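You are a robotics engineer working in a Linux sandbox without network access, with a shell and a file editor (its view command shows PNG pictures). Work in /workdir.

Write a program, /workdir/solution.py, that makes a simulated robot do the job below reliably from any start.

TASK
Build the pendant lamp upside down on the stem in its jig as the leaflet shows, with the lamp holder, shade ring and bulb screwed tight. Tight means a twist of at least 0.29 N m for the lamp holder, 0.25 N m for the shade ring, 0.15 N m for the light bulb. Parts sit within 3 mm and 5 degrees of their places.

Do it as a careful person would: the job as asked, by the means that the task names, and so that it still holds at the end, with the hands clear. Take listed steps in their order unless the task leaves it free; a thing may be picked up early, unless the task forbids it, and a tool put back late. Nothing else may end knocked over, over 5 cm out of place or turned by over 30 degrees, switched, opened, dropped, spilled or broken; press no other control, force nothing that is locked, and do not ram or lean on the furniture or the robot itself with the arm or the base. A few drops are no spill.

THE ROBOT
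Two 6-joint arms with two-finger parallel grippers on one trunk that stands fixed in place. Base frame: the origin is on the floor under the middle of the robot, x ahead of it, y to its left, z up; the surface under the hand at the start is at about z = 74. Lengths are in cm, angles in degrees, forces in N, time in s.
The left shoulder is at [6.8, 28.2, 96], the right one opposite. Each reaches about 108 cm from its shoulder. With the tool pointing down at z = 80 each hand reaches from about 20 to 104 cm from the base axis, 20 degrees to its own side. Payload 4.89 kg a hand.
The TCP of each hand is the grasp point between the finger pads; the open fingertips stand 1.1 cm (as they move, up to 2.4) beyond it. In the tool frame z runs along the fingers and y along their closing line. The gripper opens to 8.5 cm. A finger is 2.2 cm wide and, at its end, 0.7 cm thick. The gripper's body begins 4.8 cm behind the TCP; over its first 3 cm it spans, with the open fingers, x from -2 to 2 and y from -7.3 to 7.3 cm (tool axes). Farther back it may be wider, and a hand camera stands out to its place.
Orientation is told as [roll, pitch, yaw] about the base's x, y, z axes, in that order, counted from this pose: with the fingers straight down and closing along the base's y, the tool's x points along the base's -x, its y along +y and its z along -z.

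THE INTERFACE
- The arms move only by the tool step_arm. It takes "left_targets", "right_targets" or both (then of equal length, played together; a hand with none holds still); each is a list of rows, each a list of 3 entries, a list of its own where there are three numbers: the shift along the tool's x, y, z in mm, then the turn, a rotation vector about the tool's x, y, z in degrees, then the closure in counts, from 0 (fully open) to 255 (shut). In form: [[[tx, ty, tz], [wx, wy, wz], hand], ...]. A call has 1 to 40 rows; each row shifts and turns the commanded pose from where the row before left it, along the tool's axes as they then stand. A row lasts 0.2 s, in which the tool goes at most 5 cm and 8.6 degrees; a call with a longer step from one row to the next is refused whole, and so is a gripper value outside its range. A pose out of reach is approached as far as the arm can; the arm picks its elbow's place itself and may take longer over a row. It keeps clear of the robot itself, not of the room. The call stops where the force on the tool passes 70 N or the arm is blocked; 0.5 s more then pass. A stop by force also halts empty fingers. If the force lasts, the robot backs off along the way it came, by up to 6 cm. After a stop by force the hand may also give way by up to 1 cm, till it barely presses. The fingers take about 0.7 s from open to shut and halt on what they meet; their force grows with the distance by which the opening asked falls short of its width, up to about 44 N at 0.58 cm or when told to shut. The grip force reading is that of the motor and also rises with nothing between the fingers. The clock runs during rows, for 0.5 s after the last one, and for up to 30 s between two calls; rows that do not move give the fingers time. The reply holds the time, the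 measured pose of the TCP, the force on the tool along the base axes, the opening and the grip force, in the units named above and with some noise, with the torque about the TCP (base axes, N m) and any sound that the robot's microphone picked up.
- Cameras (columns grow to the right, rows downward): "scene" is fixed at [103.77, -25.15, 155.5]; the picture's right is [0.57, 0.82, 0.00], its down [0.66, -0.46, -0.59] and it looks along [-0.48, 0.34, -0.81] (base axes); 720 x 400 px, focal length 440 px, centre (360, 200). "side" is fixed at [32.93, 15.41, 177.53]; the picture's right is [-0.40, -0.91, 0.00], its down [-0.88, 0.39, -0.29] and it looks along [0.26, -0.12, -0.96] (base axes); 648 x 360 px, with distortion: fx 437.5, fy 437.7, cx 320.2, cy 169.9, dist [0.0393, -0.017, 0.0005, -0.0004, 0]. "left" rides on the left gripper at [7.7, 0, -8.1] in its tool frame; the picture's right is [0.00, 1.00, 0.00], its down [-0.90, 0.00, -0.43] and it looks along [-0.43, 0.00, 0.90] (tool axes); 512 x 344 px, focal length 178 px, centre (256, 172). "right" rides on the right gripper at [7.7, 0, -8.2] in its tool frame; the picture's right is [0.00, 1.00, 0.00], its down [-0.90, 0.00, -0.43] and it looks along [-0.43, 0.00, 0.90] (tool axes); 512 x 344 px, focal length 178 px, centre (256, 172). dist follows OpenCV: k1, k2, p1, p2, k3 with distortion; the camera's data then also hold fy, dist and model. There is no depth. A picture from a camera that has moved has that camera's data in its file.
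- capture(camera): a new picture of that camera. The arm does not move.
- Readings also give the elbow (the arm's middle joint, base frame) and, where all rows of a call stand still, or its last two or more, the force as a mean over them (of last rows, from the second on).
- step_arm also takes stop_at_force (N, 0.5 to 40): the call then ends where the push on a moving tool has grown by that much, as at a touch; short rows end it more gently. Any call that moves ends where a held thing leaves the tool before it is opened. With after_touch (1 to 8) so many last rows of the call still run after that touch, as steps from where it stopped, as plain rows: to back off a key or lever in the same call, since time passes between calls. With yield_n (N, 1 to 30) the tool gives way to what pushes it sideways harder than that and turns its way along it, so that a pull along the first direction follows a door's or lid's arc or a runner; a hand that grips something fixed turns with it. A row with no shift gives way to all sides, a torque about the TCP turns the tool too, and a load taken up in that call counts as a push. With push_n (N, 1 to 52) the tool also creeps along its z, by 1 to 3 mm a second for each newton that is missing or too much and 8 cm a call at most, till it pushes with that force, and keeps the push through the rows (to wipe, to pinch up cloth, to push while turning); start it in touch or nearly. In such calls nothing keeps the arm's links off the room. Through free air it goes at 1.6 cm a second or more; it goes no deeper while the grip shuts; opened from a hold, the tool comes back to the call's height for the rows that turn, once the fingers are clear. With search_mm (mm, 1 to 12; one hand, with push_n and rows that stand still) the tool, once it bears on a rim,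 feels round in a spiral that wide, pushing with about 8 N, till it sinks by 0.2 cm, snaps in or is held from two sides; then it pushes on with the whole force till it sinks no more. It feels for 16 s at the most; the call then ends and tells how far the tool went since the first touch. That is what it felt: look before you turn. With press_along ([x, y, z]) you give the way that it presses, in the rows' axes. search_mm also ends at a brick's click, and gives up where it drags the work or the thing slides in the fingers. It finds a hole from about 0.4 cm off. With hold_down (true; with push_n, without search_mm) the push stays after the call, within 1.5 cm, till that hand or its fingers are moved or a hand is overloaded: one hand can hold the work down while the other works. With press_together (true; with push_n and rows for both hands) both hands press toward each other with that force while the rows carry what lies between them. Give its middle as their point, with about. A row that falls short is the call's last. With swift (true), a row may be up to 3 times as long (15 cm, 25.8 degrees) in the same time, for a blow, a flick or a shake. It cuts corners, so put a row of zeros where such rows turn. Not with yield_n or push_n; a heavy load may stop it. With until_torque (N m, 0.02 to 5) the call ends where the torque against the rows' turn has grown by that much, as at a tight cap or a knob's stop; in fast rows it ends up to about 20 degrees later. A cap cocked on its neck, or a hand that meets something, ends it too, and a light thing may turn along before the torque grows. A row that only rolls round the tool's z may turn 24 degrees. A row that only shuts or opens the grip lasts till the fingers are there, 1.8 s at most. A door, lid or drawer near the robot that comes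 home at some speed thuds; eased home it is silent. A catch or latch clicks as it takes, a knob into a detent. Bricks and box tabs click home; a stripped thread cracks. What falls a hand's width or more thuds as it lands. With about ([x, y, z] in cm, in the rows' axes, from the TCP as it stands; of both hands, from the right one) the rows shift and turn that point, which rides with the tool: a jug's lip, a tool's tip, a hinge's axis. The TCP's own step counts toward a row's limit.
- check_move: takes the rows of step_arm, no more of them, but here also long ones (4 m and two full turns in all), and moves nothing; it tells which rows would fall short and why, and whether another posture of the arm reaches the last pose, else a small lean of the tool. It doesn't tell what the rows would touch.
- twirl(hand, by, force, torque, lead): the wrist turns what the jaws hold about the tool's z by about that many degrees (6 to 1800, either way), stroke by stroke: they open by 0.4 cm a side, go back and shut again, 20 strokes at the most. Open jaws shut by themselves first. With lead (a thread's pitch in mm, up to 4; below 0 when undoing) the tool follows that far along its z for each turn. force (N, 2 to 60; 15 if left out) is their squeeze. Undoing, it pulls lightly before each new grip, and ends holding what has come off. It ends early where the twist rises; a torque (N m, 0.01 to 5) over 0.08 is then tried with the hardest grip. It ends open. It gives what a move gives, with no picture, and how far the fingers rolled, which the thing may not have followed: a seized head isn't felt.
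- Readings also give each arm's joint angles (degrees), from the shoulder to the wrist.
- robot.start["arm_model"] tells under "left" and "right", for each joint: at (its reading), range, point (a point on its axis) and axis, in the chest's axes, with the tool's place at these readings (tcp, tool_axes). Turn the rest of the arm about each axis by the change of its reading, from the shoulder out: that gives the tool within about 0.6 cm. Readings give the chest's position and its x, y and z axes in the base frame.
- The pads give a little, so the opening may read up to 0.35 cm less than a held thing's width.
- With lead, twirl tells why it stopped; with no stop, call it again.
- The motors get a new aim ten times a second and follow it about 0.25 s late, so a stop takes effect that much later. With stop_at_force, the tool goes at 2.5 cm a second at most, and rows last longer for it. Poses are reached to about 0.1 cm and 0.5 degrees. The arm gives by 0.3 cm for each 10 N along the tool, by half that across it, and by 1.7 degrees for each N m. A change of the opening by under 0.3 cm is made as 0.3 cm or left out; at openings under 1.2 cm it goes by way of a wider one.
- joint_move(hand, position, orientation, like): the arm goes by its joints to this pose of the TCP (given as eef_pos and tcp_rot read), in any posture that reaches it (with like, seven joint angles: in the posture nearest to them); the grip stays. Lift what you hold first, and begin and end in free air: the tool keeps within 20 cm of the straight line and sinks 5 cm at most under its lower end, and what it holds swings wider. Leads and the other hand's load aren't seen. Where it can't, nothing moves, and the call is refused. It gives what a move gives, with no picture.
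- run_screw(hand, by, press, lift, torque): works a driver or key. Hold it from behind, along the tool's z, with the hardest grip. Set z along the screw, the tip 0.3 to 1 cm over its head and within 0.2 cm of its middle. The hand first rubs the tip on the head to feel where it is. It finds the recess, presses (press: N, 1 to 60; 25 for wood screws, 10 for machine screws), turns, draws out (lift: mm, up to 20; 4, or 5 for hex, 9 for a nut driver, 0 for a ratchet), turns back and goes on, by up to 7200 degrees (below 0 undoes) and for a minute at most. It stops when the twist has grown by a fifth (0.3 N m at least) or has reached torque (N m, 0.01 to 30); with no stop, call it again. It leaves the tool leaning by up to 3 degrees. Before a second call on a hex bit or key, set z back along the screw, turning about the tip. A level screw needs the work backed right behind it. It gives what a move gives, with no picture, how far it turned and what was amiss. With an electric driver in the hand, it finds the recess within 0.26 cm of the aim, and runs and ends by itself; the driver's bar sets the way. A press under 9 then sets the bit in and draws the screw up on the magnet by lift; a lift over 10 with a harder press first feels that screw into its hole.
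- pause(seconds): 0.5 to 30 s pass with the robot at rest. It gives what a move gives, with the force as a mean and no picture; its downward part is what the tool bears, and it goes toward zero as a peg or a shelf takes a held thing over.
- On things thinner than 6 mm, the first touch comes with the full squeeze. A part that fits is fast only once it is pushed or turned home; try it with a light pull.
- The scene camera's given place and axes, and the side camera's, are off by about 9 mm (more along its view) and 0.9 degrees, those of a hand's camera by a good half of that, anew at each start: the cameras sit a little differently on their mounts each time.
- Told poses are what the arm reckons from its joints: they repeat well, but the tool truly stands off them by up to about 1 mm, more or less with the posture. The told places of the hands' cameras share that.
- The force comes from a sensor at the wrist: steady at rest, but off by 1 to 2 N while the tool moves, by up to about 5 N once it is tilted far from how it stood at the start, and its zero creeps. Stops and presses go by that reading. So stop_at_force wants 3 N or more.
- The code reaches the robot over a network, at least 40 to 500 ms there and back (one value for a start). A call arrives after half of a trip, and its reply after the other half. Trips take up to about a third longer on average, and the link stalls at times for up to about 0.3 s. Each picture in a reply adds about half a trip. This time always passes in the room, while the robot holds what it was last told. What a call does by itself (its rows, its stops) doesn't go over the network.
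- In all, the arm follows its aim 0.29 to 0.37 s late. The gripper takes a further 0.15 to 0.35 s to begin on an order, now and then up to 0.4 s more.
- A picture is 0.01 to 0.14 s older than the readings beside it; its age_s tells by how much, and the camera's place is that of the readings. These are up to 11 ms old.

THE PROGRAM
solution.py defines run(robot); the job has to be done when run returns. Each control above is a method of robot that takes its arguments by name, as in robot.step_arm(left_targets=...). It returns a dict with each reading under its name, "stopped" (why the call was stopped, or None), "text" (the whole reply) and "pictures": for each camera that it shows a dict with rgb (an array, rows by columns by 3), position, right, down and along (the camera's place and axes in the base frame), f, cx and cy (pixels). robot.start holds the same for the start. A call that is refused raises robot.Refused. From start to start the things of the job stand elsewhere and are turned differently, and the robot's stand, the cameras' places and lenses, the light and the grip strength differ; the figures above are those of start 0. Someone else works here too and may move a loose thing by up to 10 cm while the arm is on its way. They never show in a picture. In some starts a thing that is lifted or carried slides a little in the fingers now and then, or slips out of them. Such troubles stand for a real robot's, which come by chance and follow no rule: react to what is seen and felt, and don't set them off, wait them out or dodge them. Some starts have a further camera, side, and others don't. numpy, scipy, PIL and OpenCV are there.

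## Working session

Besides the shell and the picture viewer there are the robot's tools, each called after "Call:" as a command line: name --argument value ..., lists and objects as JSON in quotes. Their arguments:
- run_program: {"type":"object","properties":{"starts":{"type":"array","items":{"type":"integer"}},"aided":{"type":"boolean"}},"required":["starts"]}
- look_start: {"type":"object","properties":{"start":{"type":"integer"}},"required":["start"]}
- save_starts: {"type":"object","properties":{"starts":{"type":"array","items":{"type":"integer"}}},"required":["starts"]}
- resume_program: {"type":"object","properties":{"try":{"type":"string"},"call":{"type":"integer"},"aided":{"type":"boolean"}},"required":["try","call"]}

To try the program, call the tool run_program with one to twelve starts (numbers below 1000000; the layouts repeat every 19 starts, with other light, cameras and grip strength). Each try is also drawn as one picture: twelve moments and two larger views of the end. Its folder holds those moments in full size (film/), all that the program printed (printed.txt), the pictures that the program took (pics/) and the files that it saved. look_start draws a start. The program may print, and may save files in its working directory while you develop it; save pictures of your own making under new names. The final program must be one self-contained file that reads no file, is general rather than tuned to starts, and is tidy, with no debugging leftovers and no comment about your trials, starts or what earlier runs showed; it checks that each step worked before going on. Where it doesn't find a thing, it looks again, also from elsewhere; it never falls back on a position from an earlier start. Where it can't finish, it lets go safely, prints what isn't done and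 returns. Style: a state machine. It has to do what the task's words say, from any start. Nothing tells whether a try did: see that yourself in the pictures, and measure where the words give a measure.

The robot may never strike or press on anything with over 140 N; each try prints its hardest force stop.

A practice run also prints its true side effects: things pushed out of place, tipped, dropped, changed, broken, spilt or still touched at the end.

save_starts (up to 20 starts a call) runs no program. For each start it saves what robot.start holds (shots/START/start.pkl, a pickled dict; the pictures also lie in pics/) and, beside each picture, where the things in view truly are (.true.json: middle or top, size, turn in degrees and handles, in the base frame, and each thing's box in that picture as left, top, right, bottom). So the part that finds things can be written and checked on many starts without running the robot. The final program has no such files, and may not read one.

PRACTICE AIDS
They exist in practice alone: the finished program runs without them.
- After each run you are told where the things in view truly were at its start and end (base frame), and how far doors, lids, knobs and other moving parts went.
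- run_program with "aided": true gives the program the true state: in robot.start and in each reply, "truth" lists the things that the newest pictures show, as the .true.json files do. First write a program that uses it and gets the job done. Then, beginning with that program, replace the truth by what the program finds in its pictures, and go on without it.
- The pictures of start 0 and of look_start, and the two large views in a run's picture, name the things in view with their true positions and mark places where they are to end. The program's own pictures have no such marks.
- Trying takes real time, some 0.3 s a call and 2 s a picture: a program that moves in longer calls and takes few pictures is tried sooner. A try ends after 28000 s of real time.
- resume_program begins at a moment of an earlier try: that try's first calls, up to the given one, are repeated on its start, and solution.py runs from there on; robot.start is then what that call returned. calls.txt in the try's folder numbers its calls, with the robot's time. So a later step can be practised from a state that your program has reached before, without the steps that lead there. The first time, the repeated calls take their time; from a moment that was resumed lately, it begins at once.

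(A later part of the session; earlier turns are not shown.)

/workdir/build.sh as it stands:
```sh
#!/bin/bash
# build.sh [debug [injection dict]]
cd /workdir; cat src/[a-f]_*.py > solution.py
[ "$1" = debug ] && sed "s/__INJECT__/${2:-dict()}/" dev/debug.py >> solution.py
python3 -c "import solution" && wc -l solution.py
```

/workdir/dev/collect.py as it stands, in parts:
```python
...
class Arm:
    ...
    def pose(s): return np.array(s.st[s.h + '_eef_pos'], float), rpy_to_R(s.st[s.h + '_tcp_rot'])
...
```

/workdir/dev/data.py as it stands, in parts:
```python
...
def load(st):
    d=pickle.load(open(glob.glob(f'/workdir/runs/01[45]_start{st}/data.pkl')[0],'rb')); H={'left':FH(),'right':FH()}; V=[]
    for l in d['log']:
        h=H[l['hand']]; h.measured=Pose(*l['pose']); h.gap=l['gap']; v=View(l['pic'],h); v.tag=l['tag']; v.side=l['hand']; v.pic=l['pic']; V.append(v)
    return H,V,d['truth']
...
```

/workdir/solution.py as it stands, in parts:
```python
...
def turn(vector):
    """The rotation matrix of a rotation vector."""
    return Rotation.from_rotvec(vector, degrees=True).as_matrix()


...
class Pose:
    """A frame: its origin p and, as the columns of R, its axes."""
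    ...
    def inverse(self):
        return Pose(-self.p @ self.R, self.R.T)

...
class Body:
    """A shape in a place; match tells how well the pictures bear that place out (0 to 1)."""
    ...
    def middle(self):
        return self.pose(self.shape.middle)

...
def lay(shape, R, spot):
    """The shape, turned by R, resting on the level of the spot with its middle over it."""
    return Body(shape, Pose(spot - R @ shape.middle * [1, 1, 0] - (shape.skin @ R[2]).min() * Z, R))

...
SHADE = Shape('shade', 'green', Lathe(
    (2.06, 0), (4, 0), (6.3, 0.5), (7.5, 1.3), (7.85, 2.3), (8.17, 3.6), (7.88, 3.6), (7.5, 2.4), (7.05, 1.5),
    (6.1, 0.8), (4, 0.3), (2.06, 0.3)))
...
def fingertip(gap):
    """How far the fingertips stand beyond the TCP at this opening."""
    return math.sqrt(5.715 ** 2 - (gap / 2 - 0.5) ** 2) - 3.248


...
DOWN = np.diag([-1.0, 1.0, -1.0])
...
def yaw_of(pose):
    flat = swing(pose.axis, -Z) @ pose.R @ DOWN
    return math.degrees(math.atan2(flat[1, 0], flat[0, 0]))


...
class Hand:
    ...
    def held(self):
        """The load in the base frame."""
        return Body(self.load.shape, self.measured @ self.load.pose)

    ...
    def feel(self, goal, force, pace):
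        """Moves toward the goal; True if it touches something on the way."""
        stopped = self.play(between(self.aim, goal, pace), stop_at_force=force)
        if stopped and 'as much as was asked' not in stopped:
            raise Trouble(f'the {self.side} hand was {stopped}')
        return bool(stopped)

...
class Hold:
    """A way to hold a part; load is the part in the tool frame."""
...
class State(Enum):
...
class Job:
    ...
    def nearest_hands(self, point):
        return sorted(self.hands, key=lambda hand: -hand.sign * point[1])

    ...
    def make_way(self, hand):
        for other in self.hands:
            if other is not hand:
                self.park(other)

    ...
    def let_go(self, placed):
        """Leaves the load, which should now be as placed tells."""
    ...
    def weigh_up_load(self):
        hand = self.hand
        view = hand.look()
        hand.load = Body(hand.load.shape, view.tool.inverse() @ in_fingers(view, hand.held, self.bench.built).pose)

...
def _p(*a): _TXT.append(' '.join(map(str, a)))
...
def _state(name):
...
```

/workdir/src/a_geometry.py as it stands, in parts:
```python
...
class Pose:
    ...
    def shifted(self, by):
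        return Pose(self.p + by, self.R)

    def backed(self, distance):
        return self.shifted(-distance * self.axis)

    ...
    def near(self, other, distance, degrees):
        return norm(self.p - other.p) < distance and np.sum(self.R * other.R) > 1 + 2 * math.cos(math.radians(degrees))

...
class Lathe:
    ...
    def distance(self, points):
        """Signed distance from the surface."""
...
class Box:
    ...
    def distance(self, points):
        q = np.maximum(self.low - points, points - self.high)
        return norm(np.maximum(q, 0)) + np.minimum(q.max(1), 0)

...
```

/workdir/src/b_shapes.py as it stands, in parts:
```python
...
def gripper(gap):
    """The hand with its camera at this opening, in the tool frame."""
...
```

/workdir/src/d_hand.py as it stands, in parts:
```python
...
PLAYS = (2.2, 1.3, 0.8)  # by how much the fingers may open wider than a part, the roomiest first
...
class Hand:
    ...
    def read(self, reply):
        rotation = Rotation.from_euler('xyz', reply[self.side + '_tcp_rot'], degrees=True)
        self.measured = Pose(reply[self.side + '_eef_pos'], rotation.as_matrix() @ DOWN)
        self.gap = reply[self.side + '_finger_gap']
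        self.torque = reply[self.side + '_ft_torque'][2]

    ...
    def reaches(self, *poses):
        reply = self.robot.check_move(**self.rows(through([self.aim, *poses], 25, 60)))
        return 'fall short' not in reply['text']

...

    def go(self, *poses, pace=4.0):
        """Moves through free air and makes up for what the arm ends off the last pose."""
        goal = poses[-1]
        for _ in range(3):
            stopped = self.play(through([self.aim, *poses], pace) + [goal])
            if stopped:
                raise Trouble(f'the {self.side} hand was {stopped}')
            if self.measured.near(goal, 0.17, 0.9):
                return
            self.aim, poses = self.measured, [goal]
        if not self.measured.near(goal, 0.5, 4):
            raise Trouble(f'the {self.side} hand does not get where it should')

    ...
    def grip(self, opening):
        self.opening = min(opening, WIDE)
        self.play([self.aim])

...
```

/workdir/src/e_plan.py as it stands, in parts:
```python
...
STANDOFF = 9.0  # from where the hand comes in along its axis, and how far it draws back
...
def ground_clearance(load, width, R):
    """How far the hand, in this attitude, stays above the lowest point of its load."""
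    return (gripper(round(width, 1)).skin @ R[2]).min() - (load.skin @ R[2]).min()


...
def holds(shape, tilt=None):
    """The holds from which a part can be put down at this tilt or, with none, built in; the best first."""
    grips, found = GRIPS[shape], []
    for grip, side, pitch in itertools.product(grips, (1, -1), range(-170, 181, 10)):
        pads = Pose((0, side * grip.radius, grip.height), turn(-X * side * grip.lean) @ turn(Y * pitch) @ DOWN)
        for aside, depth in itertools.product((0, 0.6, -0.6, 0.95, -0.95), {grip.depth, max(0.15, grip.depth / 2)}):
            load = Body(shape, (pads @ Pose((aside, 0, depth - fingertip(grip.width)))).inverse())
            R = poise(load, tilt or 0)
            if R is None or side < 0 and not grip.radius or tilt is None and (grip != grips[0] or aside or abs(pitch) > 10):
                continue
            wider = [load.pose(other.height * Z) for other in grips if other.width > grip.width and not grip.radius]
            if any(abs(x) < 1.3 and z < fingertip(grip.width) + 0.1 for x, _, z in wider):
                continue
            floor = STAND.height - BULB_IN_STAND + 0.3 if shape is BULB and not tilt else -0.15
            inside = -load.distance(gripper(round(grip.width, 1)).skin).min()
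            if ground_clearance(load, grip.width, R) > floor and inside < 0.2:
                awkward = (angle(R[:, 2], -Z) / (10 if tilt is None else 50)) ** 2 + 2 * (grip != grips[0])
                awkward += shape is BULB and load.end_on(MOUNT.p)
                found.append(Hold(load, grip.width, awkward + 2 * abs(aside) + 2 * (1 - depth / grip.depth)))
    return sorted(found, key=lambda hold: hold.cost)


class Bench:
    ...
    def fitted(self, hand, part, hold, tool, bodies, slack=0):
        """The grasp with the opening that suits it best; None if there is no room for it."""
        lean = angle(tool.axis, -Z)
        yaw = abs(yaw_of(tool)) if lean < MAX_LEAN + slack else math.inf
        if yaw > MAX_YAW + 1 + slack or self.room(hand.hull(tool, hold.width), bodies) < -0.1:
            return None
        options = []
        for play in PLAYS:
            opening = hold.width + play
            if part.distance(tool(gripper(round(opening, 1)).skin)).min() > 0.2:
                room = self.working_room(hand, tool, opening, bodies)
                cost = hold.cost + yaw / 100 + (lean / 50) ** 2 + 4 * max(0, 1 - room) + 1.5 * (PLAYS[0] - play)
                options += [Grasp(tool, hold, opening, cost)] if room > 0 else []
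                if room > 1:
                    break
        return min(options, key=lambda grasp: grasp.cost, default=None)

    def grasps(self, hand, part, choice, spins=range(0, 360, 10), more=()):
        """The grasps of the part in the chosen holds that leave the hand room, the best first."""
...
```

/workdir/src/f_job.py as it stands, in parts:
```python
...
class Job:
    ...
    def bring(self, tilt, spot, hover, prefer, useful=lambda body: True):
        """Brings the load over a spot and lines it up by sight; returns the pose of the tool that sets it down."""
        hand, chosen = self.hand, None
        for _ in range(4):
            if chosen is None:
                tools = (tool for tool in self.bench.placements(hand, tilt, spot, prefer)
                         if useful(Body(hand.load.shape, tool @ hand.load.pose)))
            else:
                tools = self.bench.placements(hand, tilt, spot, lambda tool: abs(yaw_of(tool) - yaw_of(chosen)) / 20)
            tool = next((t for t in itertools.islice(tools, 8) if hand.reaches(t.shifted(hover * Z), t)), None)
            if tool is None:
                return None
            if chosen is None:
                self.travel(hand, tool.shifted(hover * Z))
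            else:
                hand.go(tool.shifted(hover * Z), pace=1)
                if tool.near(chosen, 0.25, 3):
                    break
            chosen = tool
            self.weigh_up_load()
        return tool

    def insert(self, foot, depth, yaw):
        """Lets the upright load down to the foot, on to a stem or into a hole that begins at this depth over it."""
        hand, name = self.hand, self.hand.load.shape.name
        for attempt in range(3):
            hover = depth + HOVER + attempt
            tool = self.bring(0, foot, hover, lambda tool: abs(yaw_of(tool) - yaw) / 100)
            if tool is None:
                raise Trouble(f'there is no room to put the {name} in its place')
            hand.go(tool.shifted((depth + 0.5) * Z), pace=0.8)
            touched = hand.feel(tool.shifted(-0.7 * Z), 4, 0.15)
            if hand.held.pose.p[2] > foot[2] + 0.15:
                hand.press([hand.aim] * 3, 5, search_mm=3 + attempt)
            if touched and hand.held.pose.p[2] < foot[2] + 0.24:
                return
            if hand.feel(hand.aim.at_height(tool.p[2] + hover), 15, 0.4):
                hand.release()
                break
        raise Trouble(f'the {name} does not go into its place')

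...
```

```bash
cd /workdir && cat dev/t8.py && cd dev && OMP_NUM_THREADS=1 python3 t8.py > /tmp/holds_old.txt; cd .. && python3 - <<'E'
def sub(f,a,b,n=1):
    s=open(f).read(); assert s.count(a)>=1,(f,a); open(f,'w').write(s.replace(a,b,n))
A,C,D,E_,F='src/a_geometry.py','src/c_vision.py','src/d_hand.py','src/e_plan.py','src/f_job.py'
sub(D,"def go(self, *poses, pace=4.0):","def go(self, *poses, pace=4.0, within=0.17):")
sub(D,"self.measured.near(goal, 0.17, 0.9)","self.measured.near(goal, within, 0.9)")
sub(F,"hand.go(tool.shifted((depth + 0.5) * Z), pace=0.8)","hand.go(tool.shifted((depth + 0.5) * Z), pace=0.8, within=0.04)")
sub(F,"""            tool = next((t for t in itertools.islice(tools, 8) if hand.reaches(t.shifted(hover * Z), t)), None)
""","""            tool = next((tool for tool in itertools.islice(tools, 8)
                         if hand.reaches(tool.shifted(hover * Z), tool, tool.backed(STANDOFF))), None)
""")
sub(E_,"""        options = []
        for play in PLAYS:""","""        options, far_side = [], -hand.sign * (tool.p - part.middle)[1]
        for play in PLAYS:""")
sub(E_,"""                cost = hold.cost + yaw / 100 + (lean / 50) ** 2 + 4 * max(0, 1 - room) + 1.5 * (PLAYS[0] - play)
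""","""                cost = hold.cost + yaw / 100 + (lean / 50) ** 2 + max(0, far_side) / 40
                cost += 4 * max(0, 1 - room) + 1.5 * (PLAYS[0] - play)
""")
sub(E_,"""            if ground_clearance(load, grip.width, R) > floor and inside < 0.2:""","""            ledge = -load.distance(gripper(round(grip.width + 0.4, 1)).skin + 0.25 * Z).min()
            if ground_clearance(load, grip.width, R) > floor and inside < 0.2 and ledge < 0:""")
E
cd dev && OMP_NUM_THREADS=1 python3 t8.py > /tmp/holds_new.txt; cut -c1-250 /tmp/holds_old.txt; echo; cut -c1-250 /tmp/holds_new.txt
```

```text
from lg import *
import time
print(len(gripper(5.0).skin),len(HOUSING))
for sh in (SPACER,CUP,HOLDER,WASHER,SHADE,RING,BULB):
    for tilt in (None,0,*ON_EDGE.get(sh,()),*[r for r in RESTS[sh] if r]):
        t=time.time(); H=holds(sh,tilt); s=[round(slant(h.load)) for h in H]
        print(sh.name,tilt,len(H),'%.1fs'%(time.time()-t),'slants',min(s,default=0),max(s,default=0),'widths',{h.width for h in H},'best',H and (H[0].load.middle,H[0].cost))
2048 218
spacer None 6 0.0s slants 0 10 widths {2.37} best (array([-0.02,  0.  ,  1.83]), 0.0)
spacer 0 80 0.1s slants 0 60 widths {2.37} best (array([-0.02,  0.  ,  1.83]), 0.0)
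spacer 90 192 0.1s slants 30 150 widths {2.37} best (array([0.  , 0.  , 1.85]), 8.781767430918672e-46)
cup None 6 0.0s slants 0 10 widths {5.76} best (array([0.  , 0.  , 1.45]), 0.0)
cup 0 93 0.1s slants 0 60 widths {5.76} best (array([0.  , 0.  , 1.45]), 0.0)
cup 70 242 0.1s slants 10 130 widths {5.76} best (array([0.19, 0.  , 1.32]), 1.2468844037098783e-47)
cup 90 240 0.1s slants 30 150 widths {5.76} best (array([0.2 , 0.  , 1.25]), 8.781767430918672e-46)
cup 180 67 0.1s slants 120 180 widths {5.76} best (array([-0.  ,  0.  ,  1.05]), 2.9535780395434353e-46)
lamp holder None 6 0.1s slants 0 10 widths {3.8} best (array([0.  , 0.  , 3.09]), 0.0)
lamp holder 0 250 0.2s slants 0 60 widths {3.8, 5.15} best (array([0.  , 0.  , 3.09]), 0.0)
lamp holder 100 449 0.3s slants 40 160 widths {3.8, 5.15} best (array([1.97, 0.  , 0.75]), 0.0)
lamp holder 180 137 0.2s slants 120 180 widths {3.8, 5.15} best (array([ 1.  ,  0.  , -0.04]), 1.3599999999999997)
washer None 3 0.0s slants 0 10 widths {5.47} best (array([-0.01,  0.  ,  1.86]), 0.0)
washer 0 65 0.1s slants 0 60 widths {1.0, 5.47} best (array([-0.01,  0.  ,  1.86]), 0.0)
shade None 12 0.0s slants 10 14 widths {0.45} best (array([ 0.  , -7.6 ,  4.22]), 0.9999999999999993)
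shade 0 232 0.2s slants 10 61 widths {0.45} best (array([ 0.  , -7.6 ,  4.22]), 0.03999999999999997)
shade ring None 6 0.1s slants 0 10 widths {4.75} best (array([-0.01,  0.  ,  1.85]), 0.0)
shade ring 0 256 0.3s slants 0 60 widths {0.7, 4.75} best (array([-0.01,  0.  ,  1.85]), 0.0)
shade ring 65 751 0.4s slants 10 120 widths {0.7, 4.75, 5.35} best (array([0.12, 0.  , 1.81]), 0.2500000000000001)
shade ring 102 705 0.4s slants 40 160 widths {0.7, 4.75, 5.35} best (array([0.8 , 0.  , 1.63]), 1.2016)
shade ring 180 155 0.2s slants 120 180 widths {0.7, 5.35} best (array([0.01, 0.  , 2.01]), 2.0)
bulb None 6 0.1s slants 0 10 widths {4.48} best (array([-0.02,  0.  ,  2.68]), 0.0)
bulb 0 125 0.2s slants 0 60 widths {4.48} best (array([-0.02,  0.  ,  2.68]), 0.0)
bulb 79.7 357 0.4s slants 20 140 widths {2.6, 4.48} best (array([1.6 , 0.  , 1.34]), 3.599999999999849e-05)

2048 218
spacer None 6 0.0s slants 0 10 widths {2.37} best (array([-0.02,  0.  ,  1.83]), 0.0)
spacer 0 80 0.1s slants 0 60 widths {2.37} best (array([-0.02,  0.  ,  1.83]), 0.0)
spacer 90 192 0.2s slants 30 150 widths {2.37} best (array([0.  , 0.  , 1.85]), 8.781767430918672e-46)
cup None 6 0.0s slants 0 10 widths {5.76} best (array([0.  , 0.  , 1.45]), 0.0)
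cup 0 93 0.1s slants 0 60 widths {5.76} best (array([0.  , 0.  , 1.45]), 0.0)
cup 70 242 0.2s slants 10 130 widths {5.76} best (array([0.19, 0.  , 1.32]), 1.2468844037098783e-47)
cup 90 240 0.2s slants 30 150 widths {5.76} best (array([0.2 , 0.  , 1.25]), 8.781767430918672e-46)
cup 180 67 0.1s slants 120 180 widths {5.76} best (array([-0.  ,  0.  ,  1.05]), 2.9535780395434353e-46)
lamp holder None 6 0.1s slants 0 10 widths {3.8} best (array([0.  , 0.  , 3.09]), 0.0)
lamp holder 0 250 0.3s slants 0 60 widths {3.8, 5.15} best (array([0.  , 0.  , 3.09]), 0.0)
lamp holder 100 413 0.5s slants 40 160 widths {3.8, 5.15} best (array([1.97, 0.  , 0.75]), 0.0)
lamp holder 180 125 0.2s slants 120 180 widths {5.15} best (array([0.  , 0.  , 2.03]), 2.0)
washer None 3 0.0s slants 0 10 widths {5.47} best (array([-0.01,  0.  ,  1.86]), 0.0)
washer 0 53 0.1s slants 0 60 widths {1.0, 5.47} best (array([-0.01,  0.  ,  1.86]), 0.0)
shade None 2 0.1s slants 10 10 widths {0.45} best (array([ 0.  , -7.6 ,  4.52]), 1.9999999999999993)
shade 0 44 0.3s slants 10 61 widths {0.45} best (array([ 0.  , -7.6 ,  4.52]), 1.04)
shade ring None 6 0.1s slants 0 10 widths {4.75} best (array([-0.01,  0.  ,  1.85]), 0.0)
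shade ring 0 118 0.4s slants 0 60 widths {0.7, 4.75} best (array([-0.01,  0.  ,  1.85]), 0.0)
shade ring 65 403 0.6s slants 10 120 widths {0.7, 4.75, 5.35} best (array([0.12, 0.  , 1.81]), 0.2500000000000001)
shade ring 102 352 0.7s slants 40 160 widths {0.7, 4.75, 5.35} best (array([0.8 , 0.  , 1.63]), 1.2016)
shade ring 180 101 0.3s slants 120 180 widths {5.35} best (array([0.01, 0.  , 2.01]), 2.0)
bulb None 6 0.1s slants 0 10 widths {4.48} best (array([-0.02,  0.  ,  2.68]), 0.0)
bulb 0 125 0.3s slants 0 60 widths {4.48} best (array([-0.02,  0.  ,  2.68]), 0.0)
bulb 79.7 341 0.7s slants 20 140 widths {2.6, 4.48} best (array([1.6 , 0.  , 1.34]), 3.599999999999849e-05)
```

```bash
cd /workdir && sed -i 's/and inside < 0.2 and ledge < 0:/and inside < 0.2 and (ledge < 0 or grip.radius):/' src/e_plan.py && cat > dev/exp_shade.py <<'E'

_rng = np.random.default_rng(1)
def _choose(J):
    J.count = getattr(J, 'count', 0) + 1; J.troubles = 0
    if J.count > 12: return State.FINISH
    J.part = next(b for b in J.bench.loose if b.shape is SHADE); J.hand = J.nearest_hands(J.part.middle)[0]; J.make_way(J.hand)
    while True:
        J.grasp = next(J.bench.grasps(J.hand, J.part, holds(SHADE)[:2], spins=[_rng.uniform(0, 360)]), None)
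        if J.grasp and abs(yaw_of(J.grasp.tool)) < 70 and J.hand.reaches(J.grasp.tool.backed(9), J.grasp.tool): break
    J.destination = State.PUT_DOWN
    return State.PICK
def _put(J):
    h = J.hand; a = h.aim
    h.go(a.shifted(5 * Z), a.shifted((4, 0, 5)), a.shifted((-4, 0, 5)), a.shifted(5 * Z), a, pace=1.5); J.weigh_up_load()
    h.feel(a.shifted(-3.5 * Z), 3, 0.15)
    return J.let_go(lay(SHADE, h.held.pose.R, np.r_[h.held.middle[:2], J.bench.table]))
Job.choose = _choose; Job.put_down = _put; _state('choose'); _state('put_down')
E
./build.sh debug && cat dev/exp_shade.py >> solution.py && python3 -c "import solution"
```

```text
1587 solution.py
```

Call:
run_program --starts '[8,3,14]' --aided true

```text
start 8: the program ran to its end; ended at 606 s after 363 calls; force stops 0; side effects: none; picture: runs/021_start8/film.png
truly, at the start (base frame, cm): brass spacer middle [50.5, -22.3, 74.9], turned 126.0 degrees; brass cup middle [46.4, 0.9, 75.0], turned -135.0 degrees; fibre washer middle [60.3, -37.7, 74.2], turned -72.0 degrees; fibre washer middle [51.5, -40.2, 75.0], turned -86.0 degrees; glass shade middle [64.7, 23.4, 75.8], turned 152.0 degrees; lamp holder middle [48.4, 23.6, 77.0], turned -5.0 degrees; shade ring middle [47.6, -10.1, 74.7], turned 105.0 degrees; light bulb middle [74.1, -25.9, 75.9], turned 21.0 degrees
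truly, at the end (base frame, cm): brass spacer middle [50.5, -22.3, 74.9], turned 126.0 degrees; brass cup middle [46.4, 0.9, 75.0], turned -135.0 degrees; fibre washer middle [60.3, -37.7, 74.2], turned -72.0 degrees; fibre washer middle [51.5, -40.2, 75.0], turned -86.0 degrees; glass shade middle [68.0, 19.8, 75.8], turned 147.0 degrees; lamp holder middle [48.4, 23.6, 77.0], turned -5.0 degrees; shade ring middle [47.6, -10.1, 74.7], turned 105.0 degrees; light bulb middle [74.1, -25.9, 75.9], turned 21.0 degrees
PICK: the shade is no longer where it was
INSPECT: the shade is not where it was put
Not built in: spacer, cup, lamp holder, washer, shade, washer, shade ring, bulb

start 3: the program ran to its end; ended at 505 s after 303 calls; force stops 0; side effects: none; picture: runs/021_start3/film.png
truly, at the start (base frame, cm): brass spacer middle [73.6, -14.0, 74.9], turned -161.0 degrees; brass cup middle [65.3, 18.2, 75.0], turned -28.0 degrees; fibre washer middle [53.2, -16.8, 74.2], turned -109.0 degrees; fibre washer middle [61.3, -26.8, 74.2], turned -85.0 degrees; glass shade middle [64.1, 42.6, 75.8], turned -163.0 degrees; lamp holder middle [57.0, 7.9, 77.0], turned 73.0 degrees; shade ring middle [49.6, -45.9, 74.7], turned -1.0 degrees; light bulb middle [48.1, -6.7, 75.9], turned 165.0 degrees; pendant leaflet middle [92.9, 5.7, 87.3], turned -77.0 degrees
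truly, at the end (base frame, cm): brass spacer middle [73.6, -14.0, 74.9], turned -161.0 degrees; brass cup middle [65.3, 18.2, 75.0], turned -28.0 degrees; fibre washer middle [53.2, -16.8, 74.2], turned -109.0 degrees; fibre washer middle [61.3, -26.8, 74.2], turned -85.0 degrees; glass shade middle [64.2, 45.8, 75.8], turned -167.0 degrees; lamp holder middle [57.0, 7.9, 77.0], turned 73.0 degrees; shade ring middle [49.6, -45.9, 74.7], turned -1.0 degrees; light bulb middle [48.1, -6.7, 75.9], turned 165.0 degrees
PUT_DOWN: the shade has slipped out of the fingers
Not built in: spacer, cup, lamp holder, washer, shade, washer, shade ring, bulb

start 14: the program ran to its end; ended at 520 s after 283 calls; force stops 0; side effects: none; picture: runs/021_start14/film.png
truly, at the start (base frame, cm): brass spacer middle [71.1, -13.4, 74.9], turned 108.0 degrees; brass cup middle [45.4, 8.9, 75.0], turned 124.0 degrees; fibre washer middle [44.8, -20.3, 74.2], turned -90.0 degrees; fibre washer middle [46.6, -31.8, 74.2], turned -87.0 degrees; glass shade middle [57.5, 27.0, 75.8], turned -44.0 degrees; lamp holder middle [60.1, 7.3, 77.0], turned -81.0 degrees; shade ring middle [46.0, -6.8, 74.7], turned 9.0 degrees; light bulb middle [62.6, -15.1, 75.9], turned -19.0 degrees; pendant leaflet middle [90.5, -17.8, 87.3], turned -84.0 degrees
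truly, at the end (base frame, cm): brass spacer middle [71.1, -13.4, 74.9], turned 108.0 degrees; brass cup middle [45.4, 8.9, 75.0], turned 124.0 degrees; fibre washer middle [44.8, -20.3, 74.2], turned -90.0 degrees; fibre washer middle [46.6, -31.8, 74.2], turned -87.0 degrees; glass shade middle [56.3, 29.2, 75.8], turned -60.0 degrees; lamp holder middle [60.1, 7.3, 77.0], turned -81.0 degrees; shade ring middle [46.0, -6.8, 74.7], turned 9.0 degrees; light bulb middle [62.6, -15.1, 75.9], turned -19.0 degrees
Not built in: spacer, cup, lamp holder, washer, shade, washer, shade ring, bulb
```

```bash
cd /workdir && for s in 8 3 14; do echo == $s; grep -v "^   found" runs/021_start$s/log.txt | awk '/stop_at_force.: 6/{getline; print "  grip", $8,$9,$10, $NF} /LOAD|BORNE False|>>>|left the tool/{print substr($0,1,170)}' | sed 's/  */ /g' | cut -c1-150; done
```

```text
== 8
 BORNE False 1 shade mid [64.65 23.39 75.88] axis [0.01 0. 1. ] tilt 0.4 m0.02 moved [-0.01 -0.01 0.01] ERR [-4.14 5.61 0.06] truetilt 0
>>> PICK: the shade is no longer where it was
 grip [-9.8, -0.1, 52.2] g0.29/23
 LOAD [-0.52 -7.47 4.02] moved [-0.52 0.15 -0.1 ] 0.9 ERR [0.01 0.01 0.04] truetilt 1
 LOAD [-0.7 -7.4 3.1] moved [-0.18 0.07 -0.92] 18.6 ERR [0.05 0.22 2.9 ] truetilt 9
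 BORNE False 1 shade mid [69.04 18.44 77.25] axis [-0.2 -0.24 0.95] tilt 18.1 m0.28 moved [ 0.17 -0.13 0.02] ERR [-0.13 0.37 1.42] truetilt 0
 BORNE False 3 shade mid [68.92 18.54 77.22] axis [-0.19 -0.21 0.96] tilt 16.4 m0.18 moved [ 0.05 -0.03 -0. ] ERR [-0.13 0.37 1.42] truetilt 0
>>> INSPECT: the shade is not where it was put
 BORNE False 4 cup mid [46.4 0.83 75.03] axis [0. 0. 1.] tilt 0.0 m0.00 moved [0. 0. 0.] ERR [-0. -0.07 0.03] truetilt 0
 grip [-9.7, 0.1, -18.4] g0.36/25
 LOAD [-0.62 -7.47 4.1 ] moved [-0.67 0.15 -0.01] 0.3 ERR [-0.01 0.05 0.06] truetilt 0
 LOAD [-0.63 -7.48 4.09] moved [-0. -0.01 -0.01] 0.1 ERR [-0.01 -0.05 0.09] truetilt 0
 grip [9.9, -0.1, -62.0] g0.50/26
 LOAD [0.29 7.53 4.02] moved [ 0.28 -0.08 -0.1 ] 0.7 ERR [-0. 0.02 0.08] truetilt 1
 LOAD [0.29 7.53 4.04] moved [-0. -0.01 0.01] 0.1 ERR [ 0.03 -0.01 0.08] truetilt 1
 grip [-9.6, 0.2, 0.6] g0.40/25
 LOAD [ 0.5 -7.5 3.97] moved [ 0.46 0.12 -0.07] 0.6 ERR [-0.05 0.05 0.02] truetilt 1
 LOAD [ 0.59 -7.46 4.09] moved [0.08 0.05 0.12] 1.1 ERR [-0.03 0.05 0.03] truetilt 1
 grip [-9.9, 0.2, -15.0] g0.47/26
 LOAD [-0.34 -7.51 4.09] moved [-0.42 0.1 -0.11] 0.9 ERR [ 0.04 -0.01 0.03] truetilt 1
 LOAD [-0.35 -7.52 4.08] moved [-0.01 -0. -0.01] 0.1 ERR [ 0.04 -0.01 0.11] truetilt 1
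 grip [-9.8, 0.1, -25.7] g0.29/24
 LOAD [ 0.56 -7.48 4.02] moved [ 0.56 0.13 -0.13] 0.9 ERR [ 0.02 -0.02 0.04] truetilt 1
 LOAD [ 0.56 -7.48 4.02] moved [-0. -0. -0.] 0.1 ERR [ 0.02 -0.05 0.05] truetilt 1
 grip [-9.7, -0.2, -6.0] g0.40/25
 LOAD [ 0.58 -7.47 4.09] moved [ 0.47 0.15 -0.03] 0.2 ERR [0. 0.04 0.03] truetilt 0
 LOAD [ 0.58 -7.47 4.09] moved [ 0. -0. -0.] 0.1 ERR [-0.01 -0. 0.12] truetilt 0
 grip [-10.0, 0.1, 47.9] g0.29/24
 LOAD [-0.04 -7.6 4.21] moved [0.01 0. 0. ] 0.1 ERR [ 0.04 -0.18 -0.07] truetilt 1
 LOAD [-0.09 -7.38 4.78] moved [-0.05 0.22 0.57] 1.0 ERR [0. 0.02 0.01] truetilt 1
 grip [-9.7, 0.1, 58.5] g0.50/27
 LOAD [-0.18 -7.53 4.01] moved [-0.15 0.09 -0.11] 0.7 ERR [0.01 0.04 0.07] truetilt 1
 LOAD [-0.17 -7.53 4.02] moved [0. 0.01 0.01] 0.1 ERR [-0.01 -0.03 -0.01] truetilt 1
 grip [-9.9, 0.1, 39.8] g0.47/26
 LOAD [ 0.34 -7.52 4.02] moved [ 0.37 0.08 -0.11] 0.8 ERR [-0.04 0. 0.09] truetilt 1
 LOAD [ 0.34 -7.52 4.03] moved [0. 0. 0.] 0.1 ERR [-0.02 0. 0.01] truetilt 1
 grip [-9.7, 0.0, -65.9] g0.47/26
 LOAD [ 0.31 -7.52 4.06] moved [ 0.31 0.1 -0.07] 0.5 ERR [ 0.02 -0.02 -0. ] truetilt 1
 LOAD [ 0.31 -7.52 4.05] moved [-0. -0. -0.01] 0.1 ERR [-0. -0.02 0.01] truetilt 1
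>>> Not built in: spacer, cup, lamp holder, washer, shade, washer, shade ring, bulb
== 3
 grip [-9.9, 0.1, -18.1] g0.48/29
 LOAD [ 0.31 -7.52 3.98] moved [ 0.29 0.08 -0.08] 1.0 ERR [ 0.01 0.03 -0.02] truetilt 1
 #55 96s l n21 [68.16, 50.41, 86.07] [-10.0, 0.1, -18.0] F[0.2, -0.2, 0.3] T[0.05, 0.01, -0.01] g0.00/25 STOP stopped in row 6 (left hand): the held t
>>> PUT_DOWN: the shade has slipped out of the fingers
 grip [-9.8, -0.2, 52.0] g0.51/29
 LOAD [-0.25 -7.52 4.04] moved [-0.25 0.1 -0.08] 0.7 ERR [-0.02 0.1 0.01] truetilt 1
 LOAD [-0.36 -7.5 4.16] moved [-0.11 0.02 0.12] 1.5 ERR [0. 0.01 0.01] truetilt 2
 grip [-9.9, 0.0, 61.0] g0.51/29
 LOAD [ 0.18 -7.53 4.08] moved [ 0.23 0.08 -0.05] 0.8 ERR [-0.01 0.09 0.01] truetilt 1
 LOAD [ 0.19 -7.52 4.09] moved [0.01 0.01 0.01] 0.2 ERR [-0.04 0.07 -0.02] truetilt 1
 grip [-10.0, 0.1, 67.2] g0.29/26
 LOAD [ 0.48 -7.46 4.03] moved [ 0.43 0.14 -0.09] 1.0 ERR [-0.02 0.04 0.02] truetilt 1
 LOAD [ 0.49 -7.46 4.04] moved [0.01 0.01 0.01] 0.2 ERR [-0.05 0.04 0.02] truetilt 1
 grip [-9.7, -0.1, -61.6] g0.29/27
 LOAD [ 0.01 -7.63 4.05] moved [ 0. -0.01 -0.02] 0.2 ERR [-0.1 -0.02 -0.09] truetilt 1
 LOAD [ 0.01 -7.64 4.03] moved [ 0. -0.01 -0.02] 0.2 ERR [-0.1 -0.02 0.02] truetilt 1
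 grip [-9.9, 0.3, 10.0] g0.32/26
 LOAD [ 0.61 -7.47 4.1 ] moved [ 0.68 0.14 -0.1 ] 1.0 ERR [-0.01 0.07 -0.03] truetilt 1
 LOAD [ 0.62 -7.47 4.09] moved [ 0.01 -0.01 -0.01] 0.2 ERR [0.01 0.06 0.06] truetilt 1
 grip [-9.6, 0.1, 22.5] g0.56/29
 LOAD [-0.02 -7.63 4.1 ] moved [0.01 0. 0. ] 0.1 ERR [-0.07 -0.08 -0.06] truetilt 1
 LOAD [-0.01 -7.62 4.1 ] moved [0.01 0. 0. ] 0.1 ERR [-0.04 -0.06 -0.05] truetilt 1
 grip [-10.0, 0.2, 48.2] g0.51/30
 LOAD [-0.15 -7.52 4.06] moved [-0.17 0.08 -0.09] 0.9 ERR [-0.07 0.06 -0. ] truetilt 1
 LOAD [-0.14 -7.52 4.06] moved [0.01 0. 0. ] 0.1 ERR [-0.06 0.03 0.03] truetilt 1
 grip [-9.9, 0.0, 22.2] g0.51/29
 LOAD [-0.27 -7.52 4.09] moved [-0.26 0.09 -0.12] 1.1 ERR [-0.07 0.08 -0.04] truetilt 1
 LOAD [-0.26 -7.52 4.09] moved [ 0.01 -0. -0. ] 0.1 ERR [-0.04 0.07 -0.02] truetilt 1
 grip [-10.0, 0.0, -7.8] g0.29/27
 LOAD [-0.41 -7.48 3.97] moved [-0.44 0.11 -0.14] 1.4 ERR [ 0. 0.08 -0.01] truetilt 1
 LOAD [-0.4 -7.49 3.96] moved [ 0.01 -0.01 -0.02] 0.2 ERR [0.01 0.05 0.07] truetilt 1
 grip [-10.0, 0.0, 42.2] g0.29/27
 LOAD [ 0.11 -7.47 4.05] moved [ 0.18 0.13 -0.07] 1.0 ERR [-0.06 0.03 -0.03] truetilt 1
 LOAD [ 0.13 -7.47 4.07] moved [0.02 0.01 0.01] 0.2 ERR [-0.06 -0. -0.05] truetilt 1
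 grip [-9.9, -0.1, -68.0] g0.45/27
 LOAD [ 0.48 -7.49 4.07] moved [ 0.47 0.11 -0.13] 1.0 ERR [0.07 0.08 0.02] truetilt 1
 LOAD [ 0.48 -7.51 4.05] moved [-0.01 -0.02 -0.03] 0.2 ERR [0.06 0.06 0.09] truetilt 1
>>> Not built in: spacer, cup, lamp holder, washer, shade, washer, shade ring, bulb
== 14
 grip [-9.8, 0.1, -18.1] g0.29/30
 LOAD [-0.1 -7.5 3.94] moved [-0.09 0.11 -0.13] 1.3 ERR [-0.02 0.05 0.02] truetilt 1
 LOAD [-0.09 -7.5 3.94] moved [ 0. -0. -0.] 0.0 ERR [-0. 0.08 0.11] truetilt 1
 grip [-10.1, 0.0, 32.4] g0.29/30
 LOAD [ 0.21 -7.48 4.06] moved [ 0.21 0.11 -0.11] 1.3 ERR [-0.07 -0.01 -0.02] truetilt 1
 LOAD [ 0.21 -7.48 4.05] moved [ 0. -0. -0.01] 0.0 ERR [-0.02 0.05 0.11] truetilt 1
 grip [-9.9, 0.1, 61.4] g0.29/30
 LOAD [-0.42 -7.47 4.04] moved [-0.45 0.14 -0.11] 1.2 ERR [-0.07 0.07 0.05] truetilt 1
 LOAD [-0.42 -7.47 4.05] moved [-0. 0. 0.] 0.0 ERR [-0.03 0.05 0.03] truetilt 1
 grip [-9.9, 0.0, -44.9] g0.29/30
 LOAD [ 0.43 -7.48 4.03] moved [ 0.39 0.13 -0.15] 1.1 ERR [0.06 0.07 0.04] truetilt 1
 LOAD [ 0.43 -7.48 4.02] moved [ 0. -0. -0.] 0.1 ERR [0.04 0.03 0.06] truetilt 1
 grip [-10.0, 0.4, -24.9] g0.35/31
 LOAD [ 0.65 -7.47 4.11] moved [ 0.64 0.13 -0.11] 0.9 ERR [0.04 0.05 0.03] truetilt 1
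 LOAD [ 0.65 -7.47 4.11] moved [ 0. -0. -0.01] 0.1 ERR [-0.02 -0.02 0.11] truetilt 1
 grip [-10.0, 0.0, -12.6] g0.56/34
 LOAD [-0.07 -7.6 4.19] moved [-0. -0. -0.] 0.0 ERR [ 0. -0.06 -0.05] truetilt 1
 LOAD [-0.07 -7.6 4.19] moved [-0. -0. -0.] 0.0 ERR [-0.02 0.01 -0.1 ] truetilt 1
 grip [-10.1, 0.3, 48.1] g0.29/30
 LOAD [ 0.52 -7.47 4.01] moved [ 0.64 0.12 -0.14] 1.2 ERR [-0.07 -0.01 0.05] truetilt 1
 LOAD [ 0.53 -7.47 4.01] moved [0. 0. 0.] 0.1 ERR [ 0. 0.06 -0.01] truetilt 1
 grip [-9.6, 0.1, -65.1] g0.51/33
 LOAD [ 0.22 -7.53 4.03] moved [ 0.22 0.09 -0.08] 0.7 ERR [0.02 0.04 0.04] truetilt 1
 LOAD [ 0.21 -7.53 4.03] moved [-0.01 0. 0. ] 0.0 ERR [ 0.01 -0.01 0.07] truetilt 1
 grip [-10.0, -0.1, -65.1] g0.48/33
 LOAD [ 0.36 -7.52 4. ] moved [ 0.31 0.07 -0.11] 1.2 ERR [0.04 0.03 0.07] truetilt 1
 LOAD [ 0.35 -7.53 3.99] moved [-0.01 -0. -0. ] 0.1 ERR [-0. 0.03 0.04] truetilt 1
 grip [-10.1, 0.2, 32.4] g0.51/33
 LOAD [ 0.14 -7.54 4.06] moved [ 0.15 0.06 -0.15] 1.2 ERR [-0.01 0.05 0.03] truetilt 1
 LOAD [ 0.14 -7.54 4.07] moved [-0.01 0. 0. ] 0.1 ERR [0.01 0. 0.01] truetilt 1
 grip [-9.8, -0.1, 21.1] g0.29/30
 LOAD [-0.51 -7.48 3.98] moved [-0.59 0.13 -0.11] 1.3 ERR [-0.01 0.05 0.05] truetilt 1
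 LOAD [-0.5 -7.49 3.97] moved [ 0. -0. -0.01] 0.1 ERR [-0.08 0.02 0.04] truetilt 1
 grip [-10.0, -0.2, 65.0] g0.45/32
 LOAD [ 0.51 -7.5 4.03] moved [ 0.47 0.1 -0.1 ] 0.9 ERR [-0.03 0. 0.02] truetilt 1
 LOAD [ 0.51 -7.5 4.03] moved [ 0. -0. -0.01] 0.0 ERR [-0.02 0.05 0.08] truetilt 1
>>> Not built in: spacer, cup, lamp holder, washer, shade, washer, shade ring, bulb
```

```bash
cd /workdir && cat > dev/exp_shade.py <<'E'

_rng = np.random.default_rng(1)
_SEQ = [(1.1, 14), (0.0, 10), (1.1, 14), (1.5, 18), (0.0, 10), (1.1, 10), (1.5, 18), (0.3, 10), (1.1, 18), (1.5, 22), (0.85, 12), (1.1, 14), (1.5, 18)]
def _choose(J):
    J.count = getattr(J, 'count', 0) + 1; J.troubles = 0
    if J.count > len(_SEQ): return State.FINISH
    depth, lean = _SEQ[J.count - 1]; _p('>>> depth', depth, 'lean', lean)
    pads = Pose((0, 7.89, 2.8), turn(-X * lean) @ DOWN)
    hold = Hold(Body(SHADE, (pads @ Pose((0, 0, depth - fingertip(0.45)))).inverse()), 0.55, 0)
    J.part = next(b for b in J.bench.loose if b.shape is SHADE); J.hand = J.nearest_hands(J.part.middle)[0]; J.make_way(J.hand)
    while True:
        J.grasp = next(J.bench.grasps(J.hand, J.part, [hold], spins=[_rng.uniform(0, 360)]), None)
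        if J.grasp and abs(yaw_of(J.grasp.tool)) < 70 and J.hand.reaches(J.grasp.tool.backed(9), J.grasp.tool): break
    J.destination = State.PUT_DOWN
    return State.PICK
def _put(J):
    h = J.hand; a = h.aim
    h.go(a.shifted(2 * Z), a.shifted((4, 0, 2)), a.shifted((-4, 0, 2)), a.shifted(2 * Z), a, pace=1.5); J.weigh_up_load()
    h.feel(a.shifted(-3.5 * Z), 3, 0.15)
    return J.let_go(lay(SHADE, np.eye(3), np.r_[h.held.middle[:2], J.bench.table]))
Job.choose = _choose; Job.put_down = _put; _state('choose'); _state('put_down')
E
./build.sh debug && cat dev/exp_shade.py >> solution.py && python3 -c "import solution"
```

```text
1587 solution.py
```

Call:
run_program --starts '[39,8]' --aided true

```text
start 39: the program ran to its end; ended at 509 s after 305 calls; force stops 0; side effects: none; picture: runs/022_start39/film.png
truly, at the start (base frame, cm): brass spacer middle [71.9, -10.5, 74.9], turned 73.0 degrees; brass cup middle [74.8, 3.3, 75.0], turned -166.0 degrees; fibre washer middle [47.4, -16.8, 74.2], turned -80.0 degrees; fibre washer middle [45.0, -32.2, 74.2], turned -90.0 degrees; glass shade middle [66.3, 29.8, 75.8], turned -8.0 degrees; lamp holder middle [49.7, 5.1, 77.0], turned -96.0 degrees; shade ring middle [70.1, -25.3, 74.7], turned 131.0 degrees; light bulb middle [60.8, -39.8, 75.9], turned 54.0 degrees; safety goggles middle [97.1, -53.9, 77.7], turned -65.0 degrees; pendant leaflet middle [90.9, 3.6, 87.3], turned -93.0 degrees
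truly, at the end (base frame, cm): brass spacer middle [71.9, -10.5, 74.9], turned 73.0 degrees; brass cup middle [74.8, 3.3, 75.0], turned -166.0 degrees; fibre washer middle [47.4, -16.8, 74.2], turned -80.0 degrees; fibre washer middle [45.0, -32.2, 74.2], turned -90.0 degrees; glass shade middle [66.1, 31.9, 75.8], turned -11.0 degrees; lamp holder middle [49.7, 5.1, 77.0], turned -96.0 degrees; shade ring middle [70.1, -25.3, 74.7], turned 131.0 degrees; light bulb middle [60.8, -39.8, 75.9], turned 54.0 degrees
Not built in: spacer, cup, lamp holder, washer, shade, washer, shade ring, bulb

start 8: the program ran to its end; ended at 644 s after 389 calls; force stops 0; side effects: none; picture: runs/022_start8/film.png
truly, at the start (base frame, cm): brass spacer middle [50.5, -22.3, 74.9], turned 126.0 degrees; brass cup middle [46.4, 0.9, 75.0], turned -135.0 degrees; fibre washer middle [60.3, -37.7, 74.2], turned -72.0 degrees; fibre washer middle [51.5, -40.2, 75.0], turned -86.0 degrees; glass shade middle [64.7, 23.4, 75.8], turned 152.0 degrees; lamp holder middle [48.4, 23.6, 77.0], turned -5.0 degrees; shade ring middle [47.6, -10.1, 74.7], turned 105.0 degrees; light bulb middle [74.1, -25.9, 75.9], turned 21.0 degrees
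truly, at the end (base frame, cm): brass spacer middle [50.5, -22.3, 74.9], turned 126.0 degrees; brass cup middle [46.4, 0.9, 75.0], turned -135.0 degrees; fibre washer middle [60.3, -37.7, 74.2], turned -72.0 degrees; fibre washer middle [51.5, -40.2, 75.0], turned -86.0 degrees; glass shade middle [66.4, 25.7, 75.8], turned 164.0 degrees; lamp holder middle [48.4, 23.6, 77.0], turned -5.0 degrees; shade ring middle [47.6, -10.1, 74.7], turned 105.0 degrees; light bulb middle [74.1, -25.9, 75.9], turned 21.0 degrees
PICK: the fingers did not close on the shade
INSPECT: the shade is not where it was put
Not built in: spacer, cup, lamp holder, washer, shade, washer, shade ring, bulb
```

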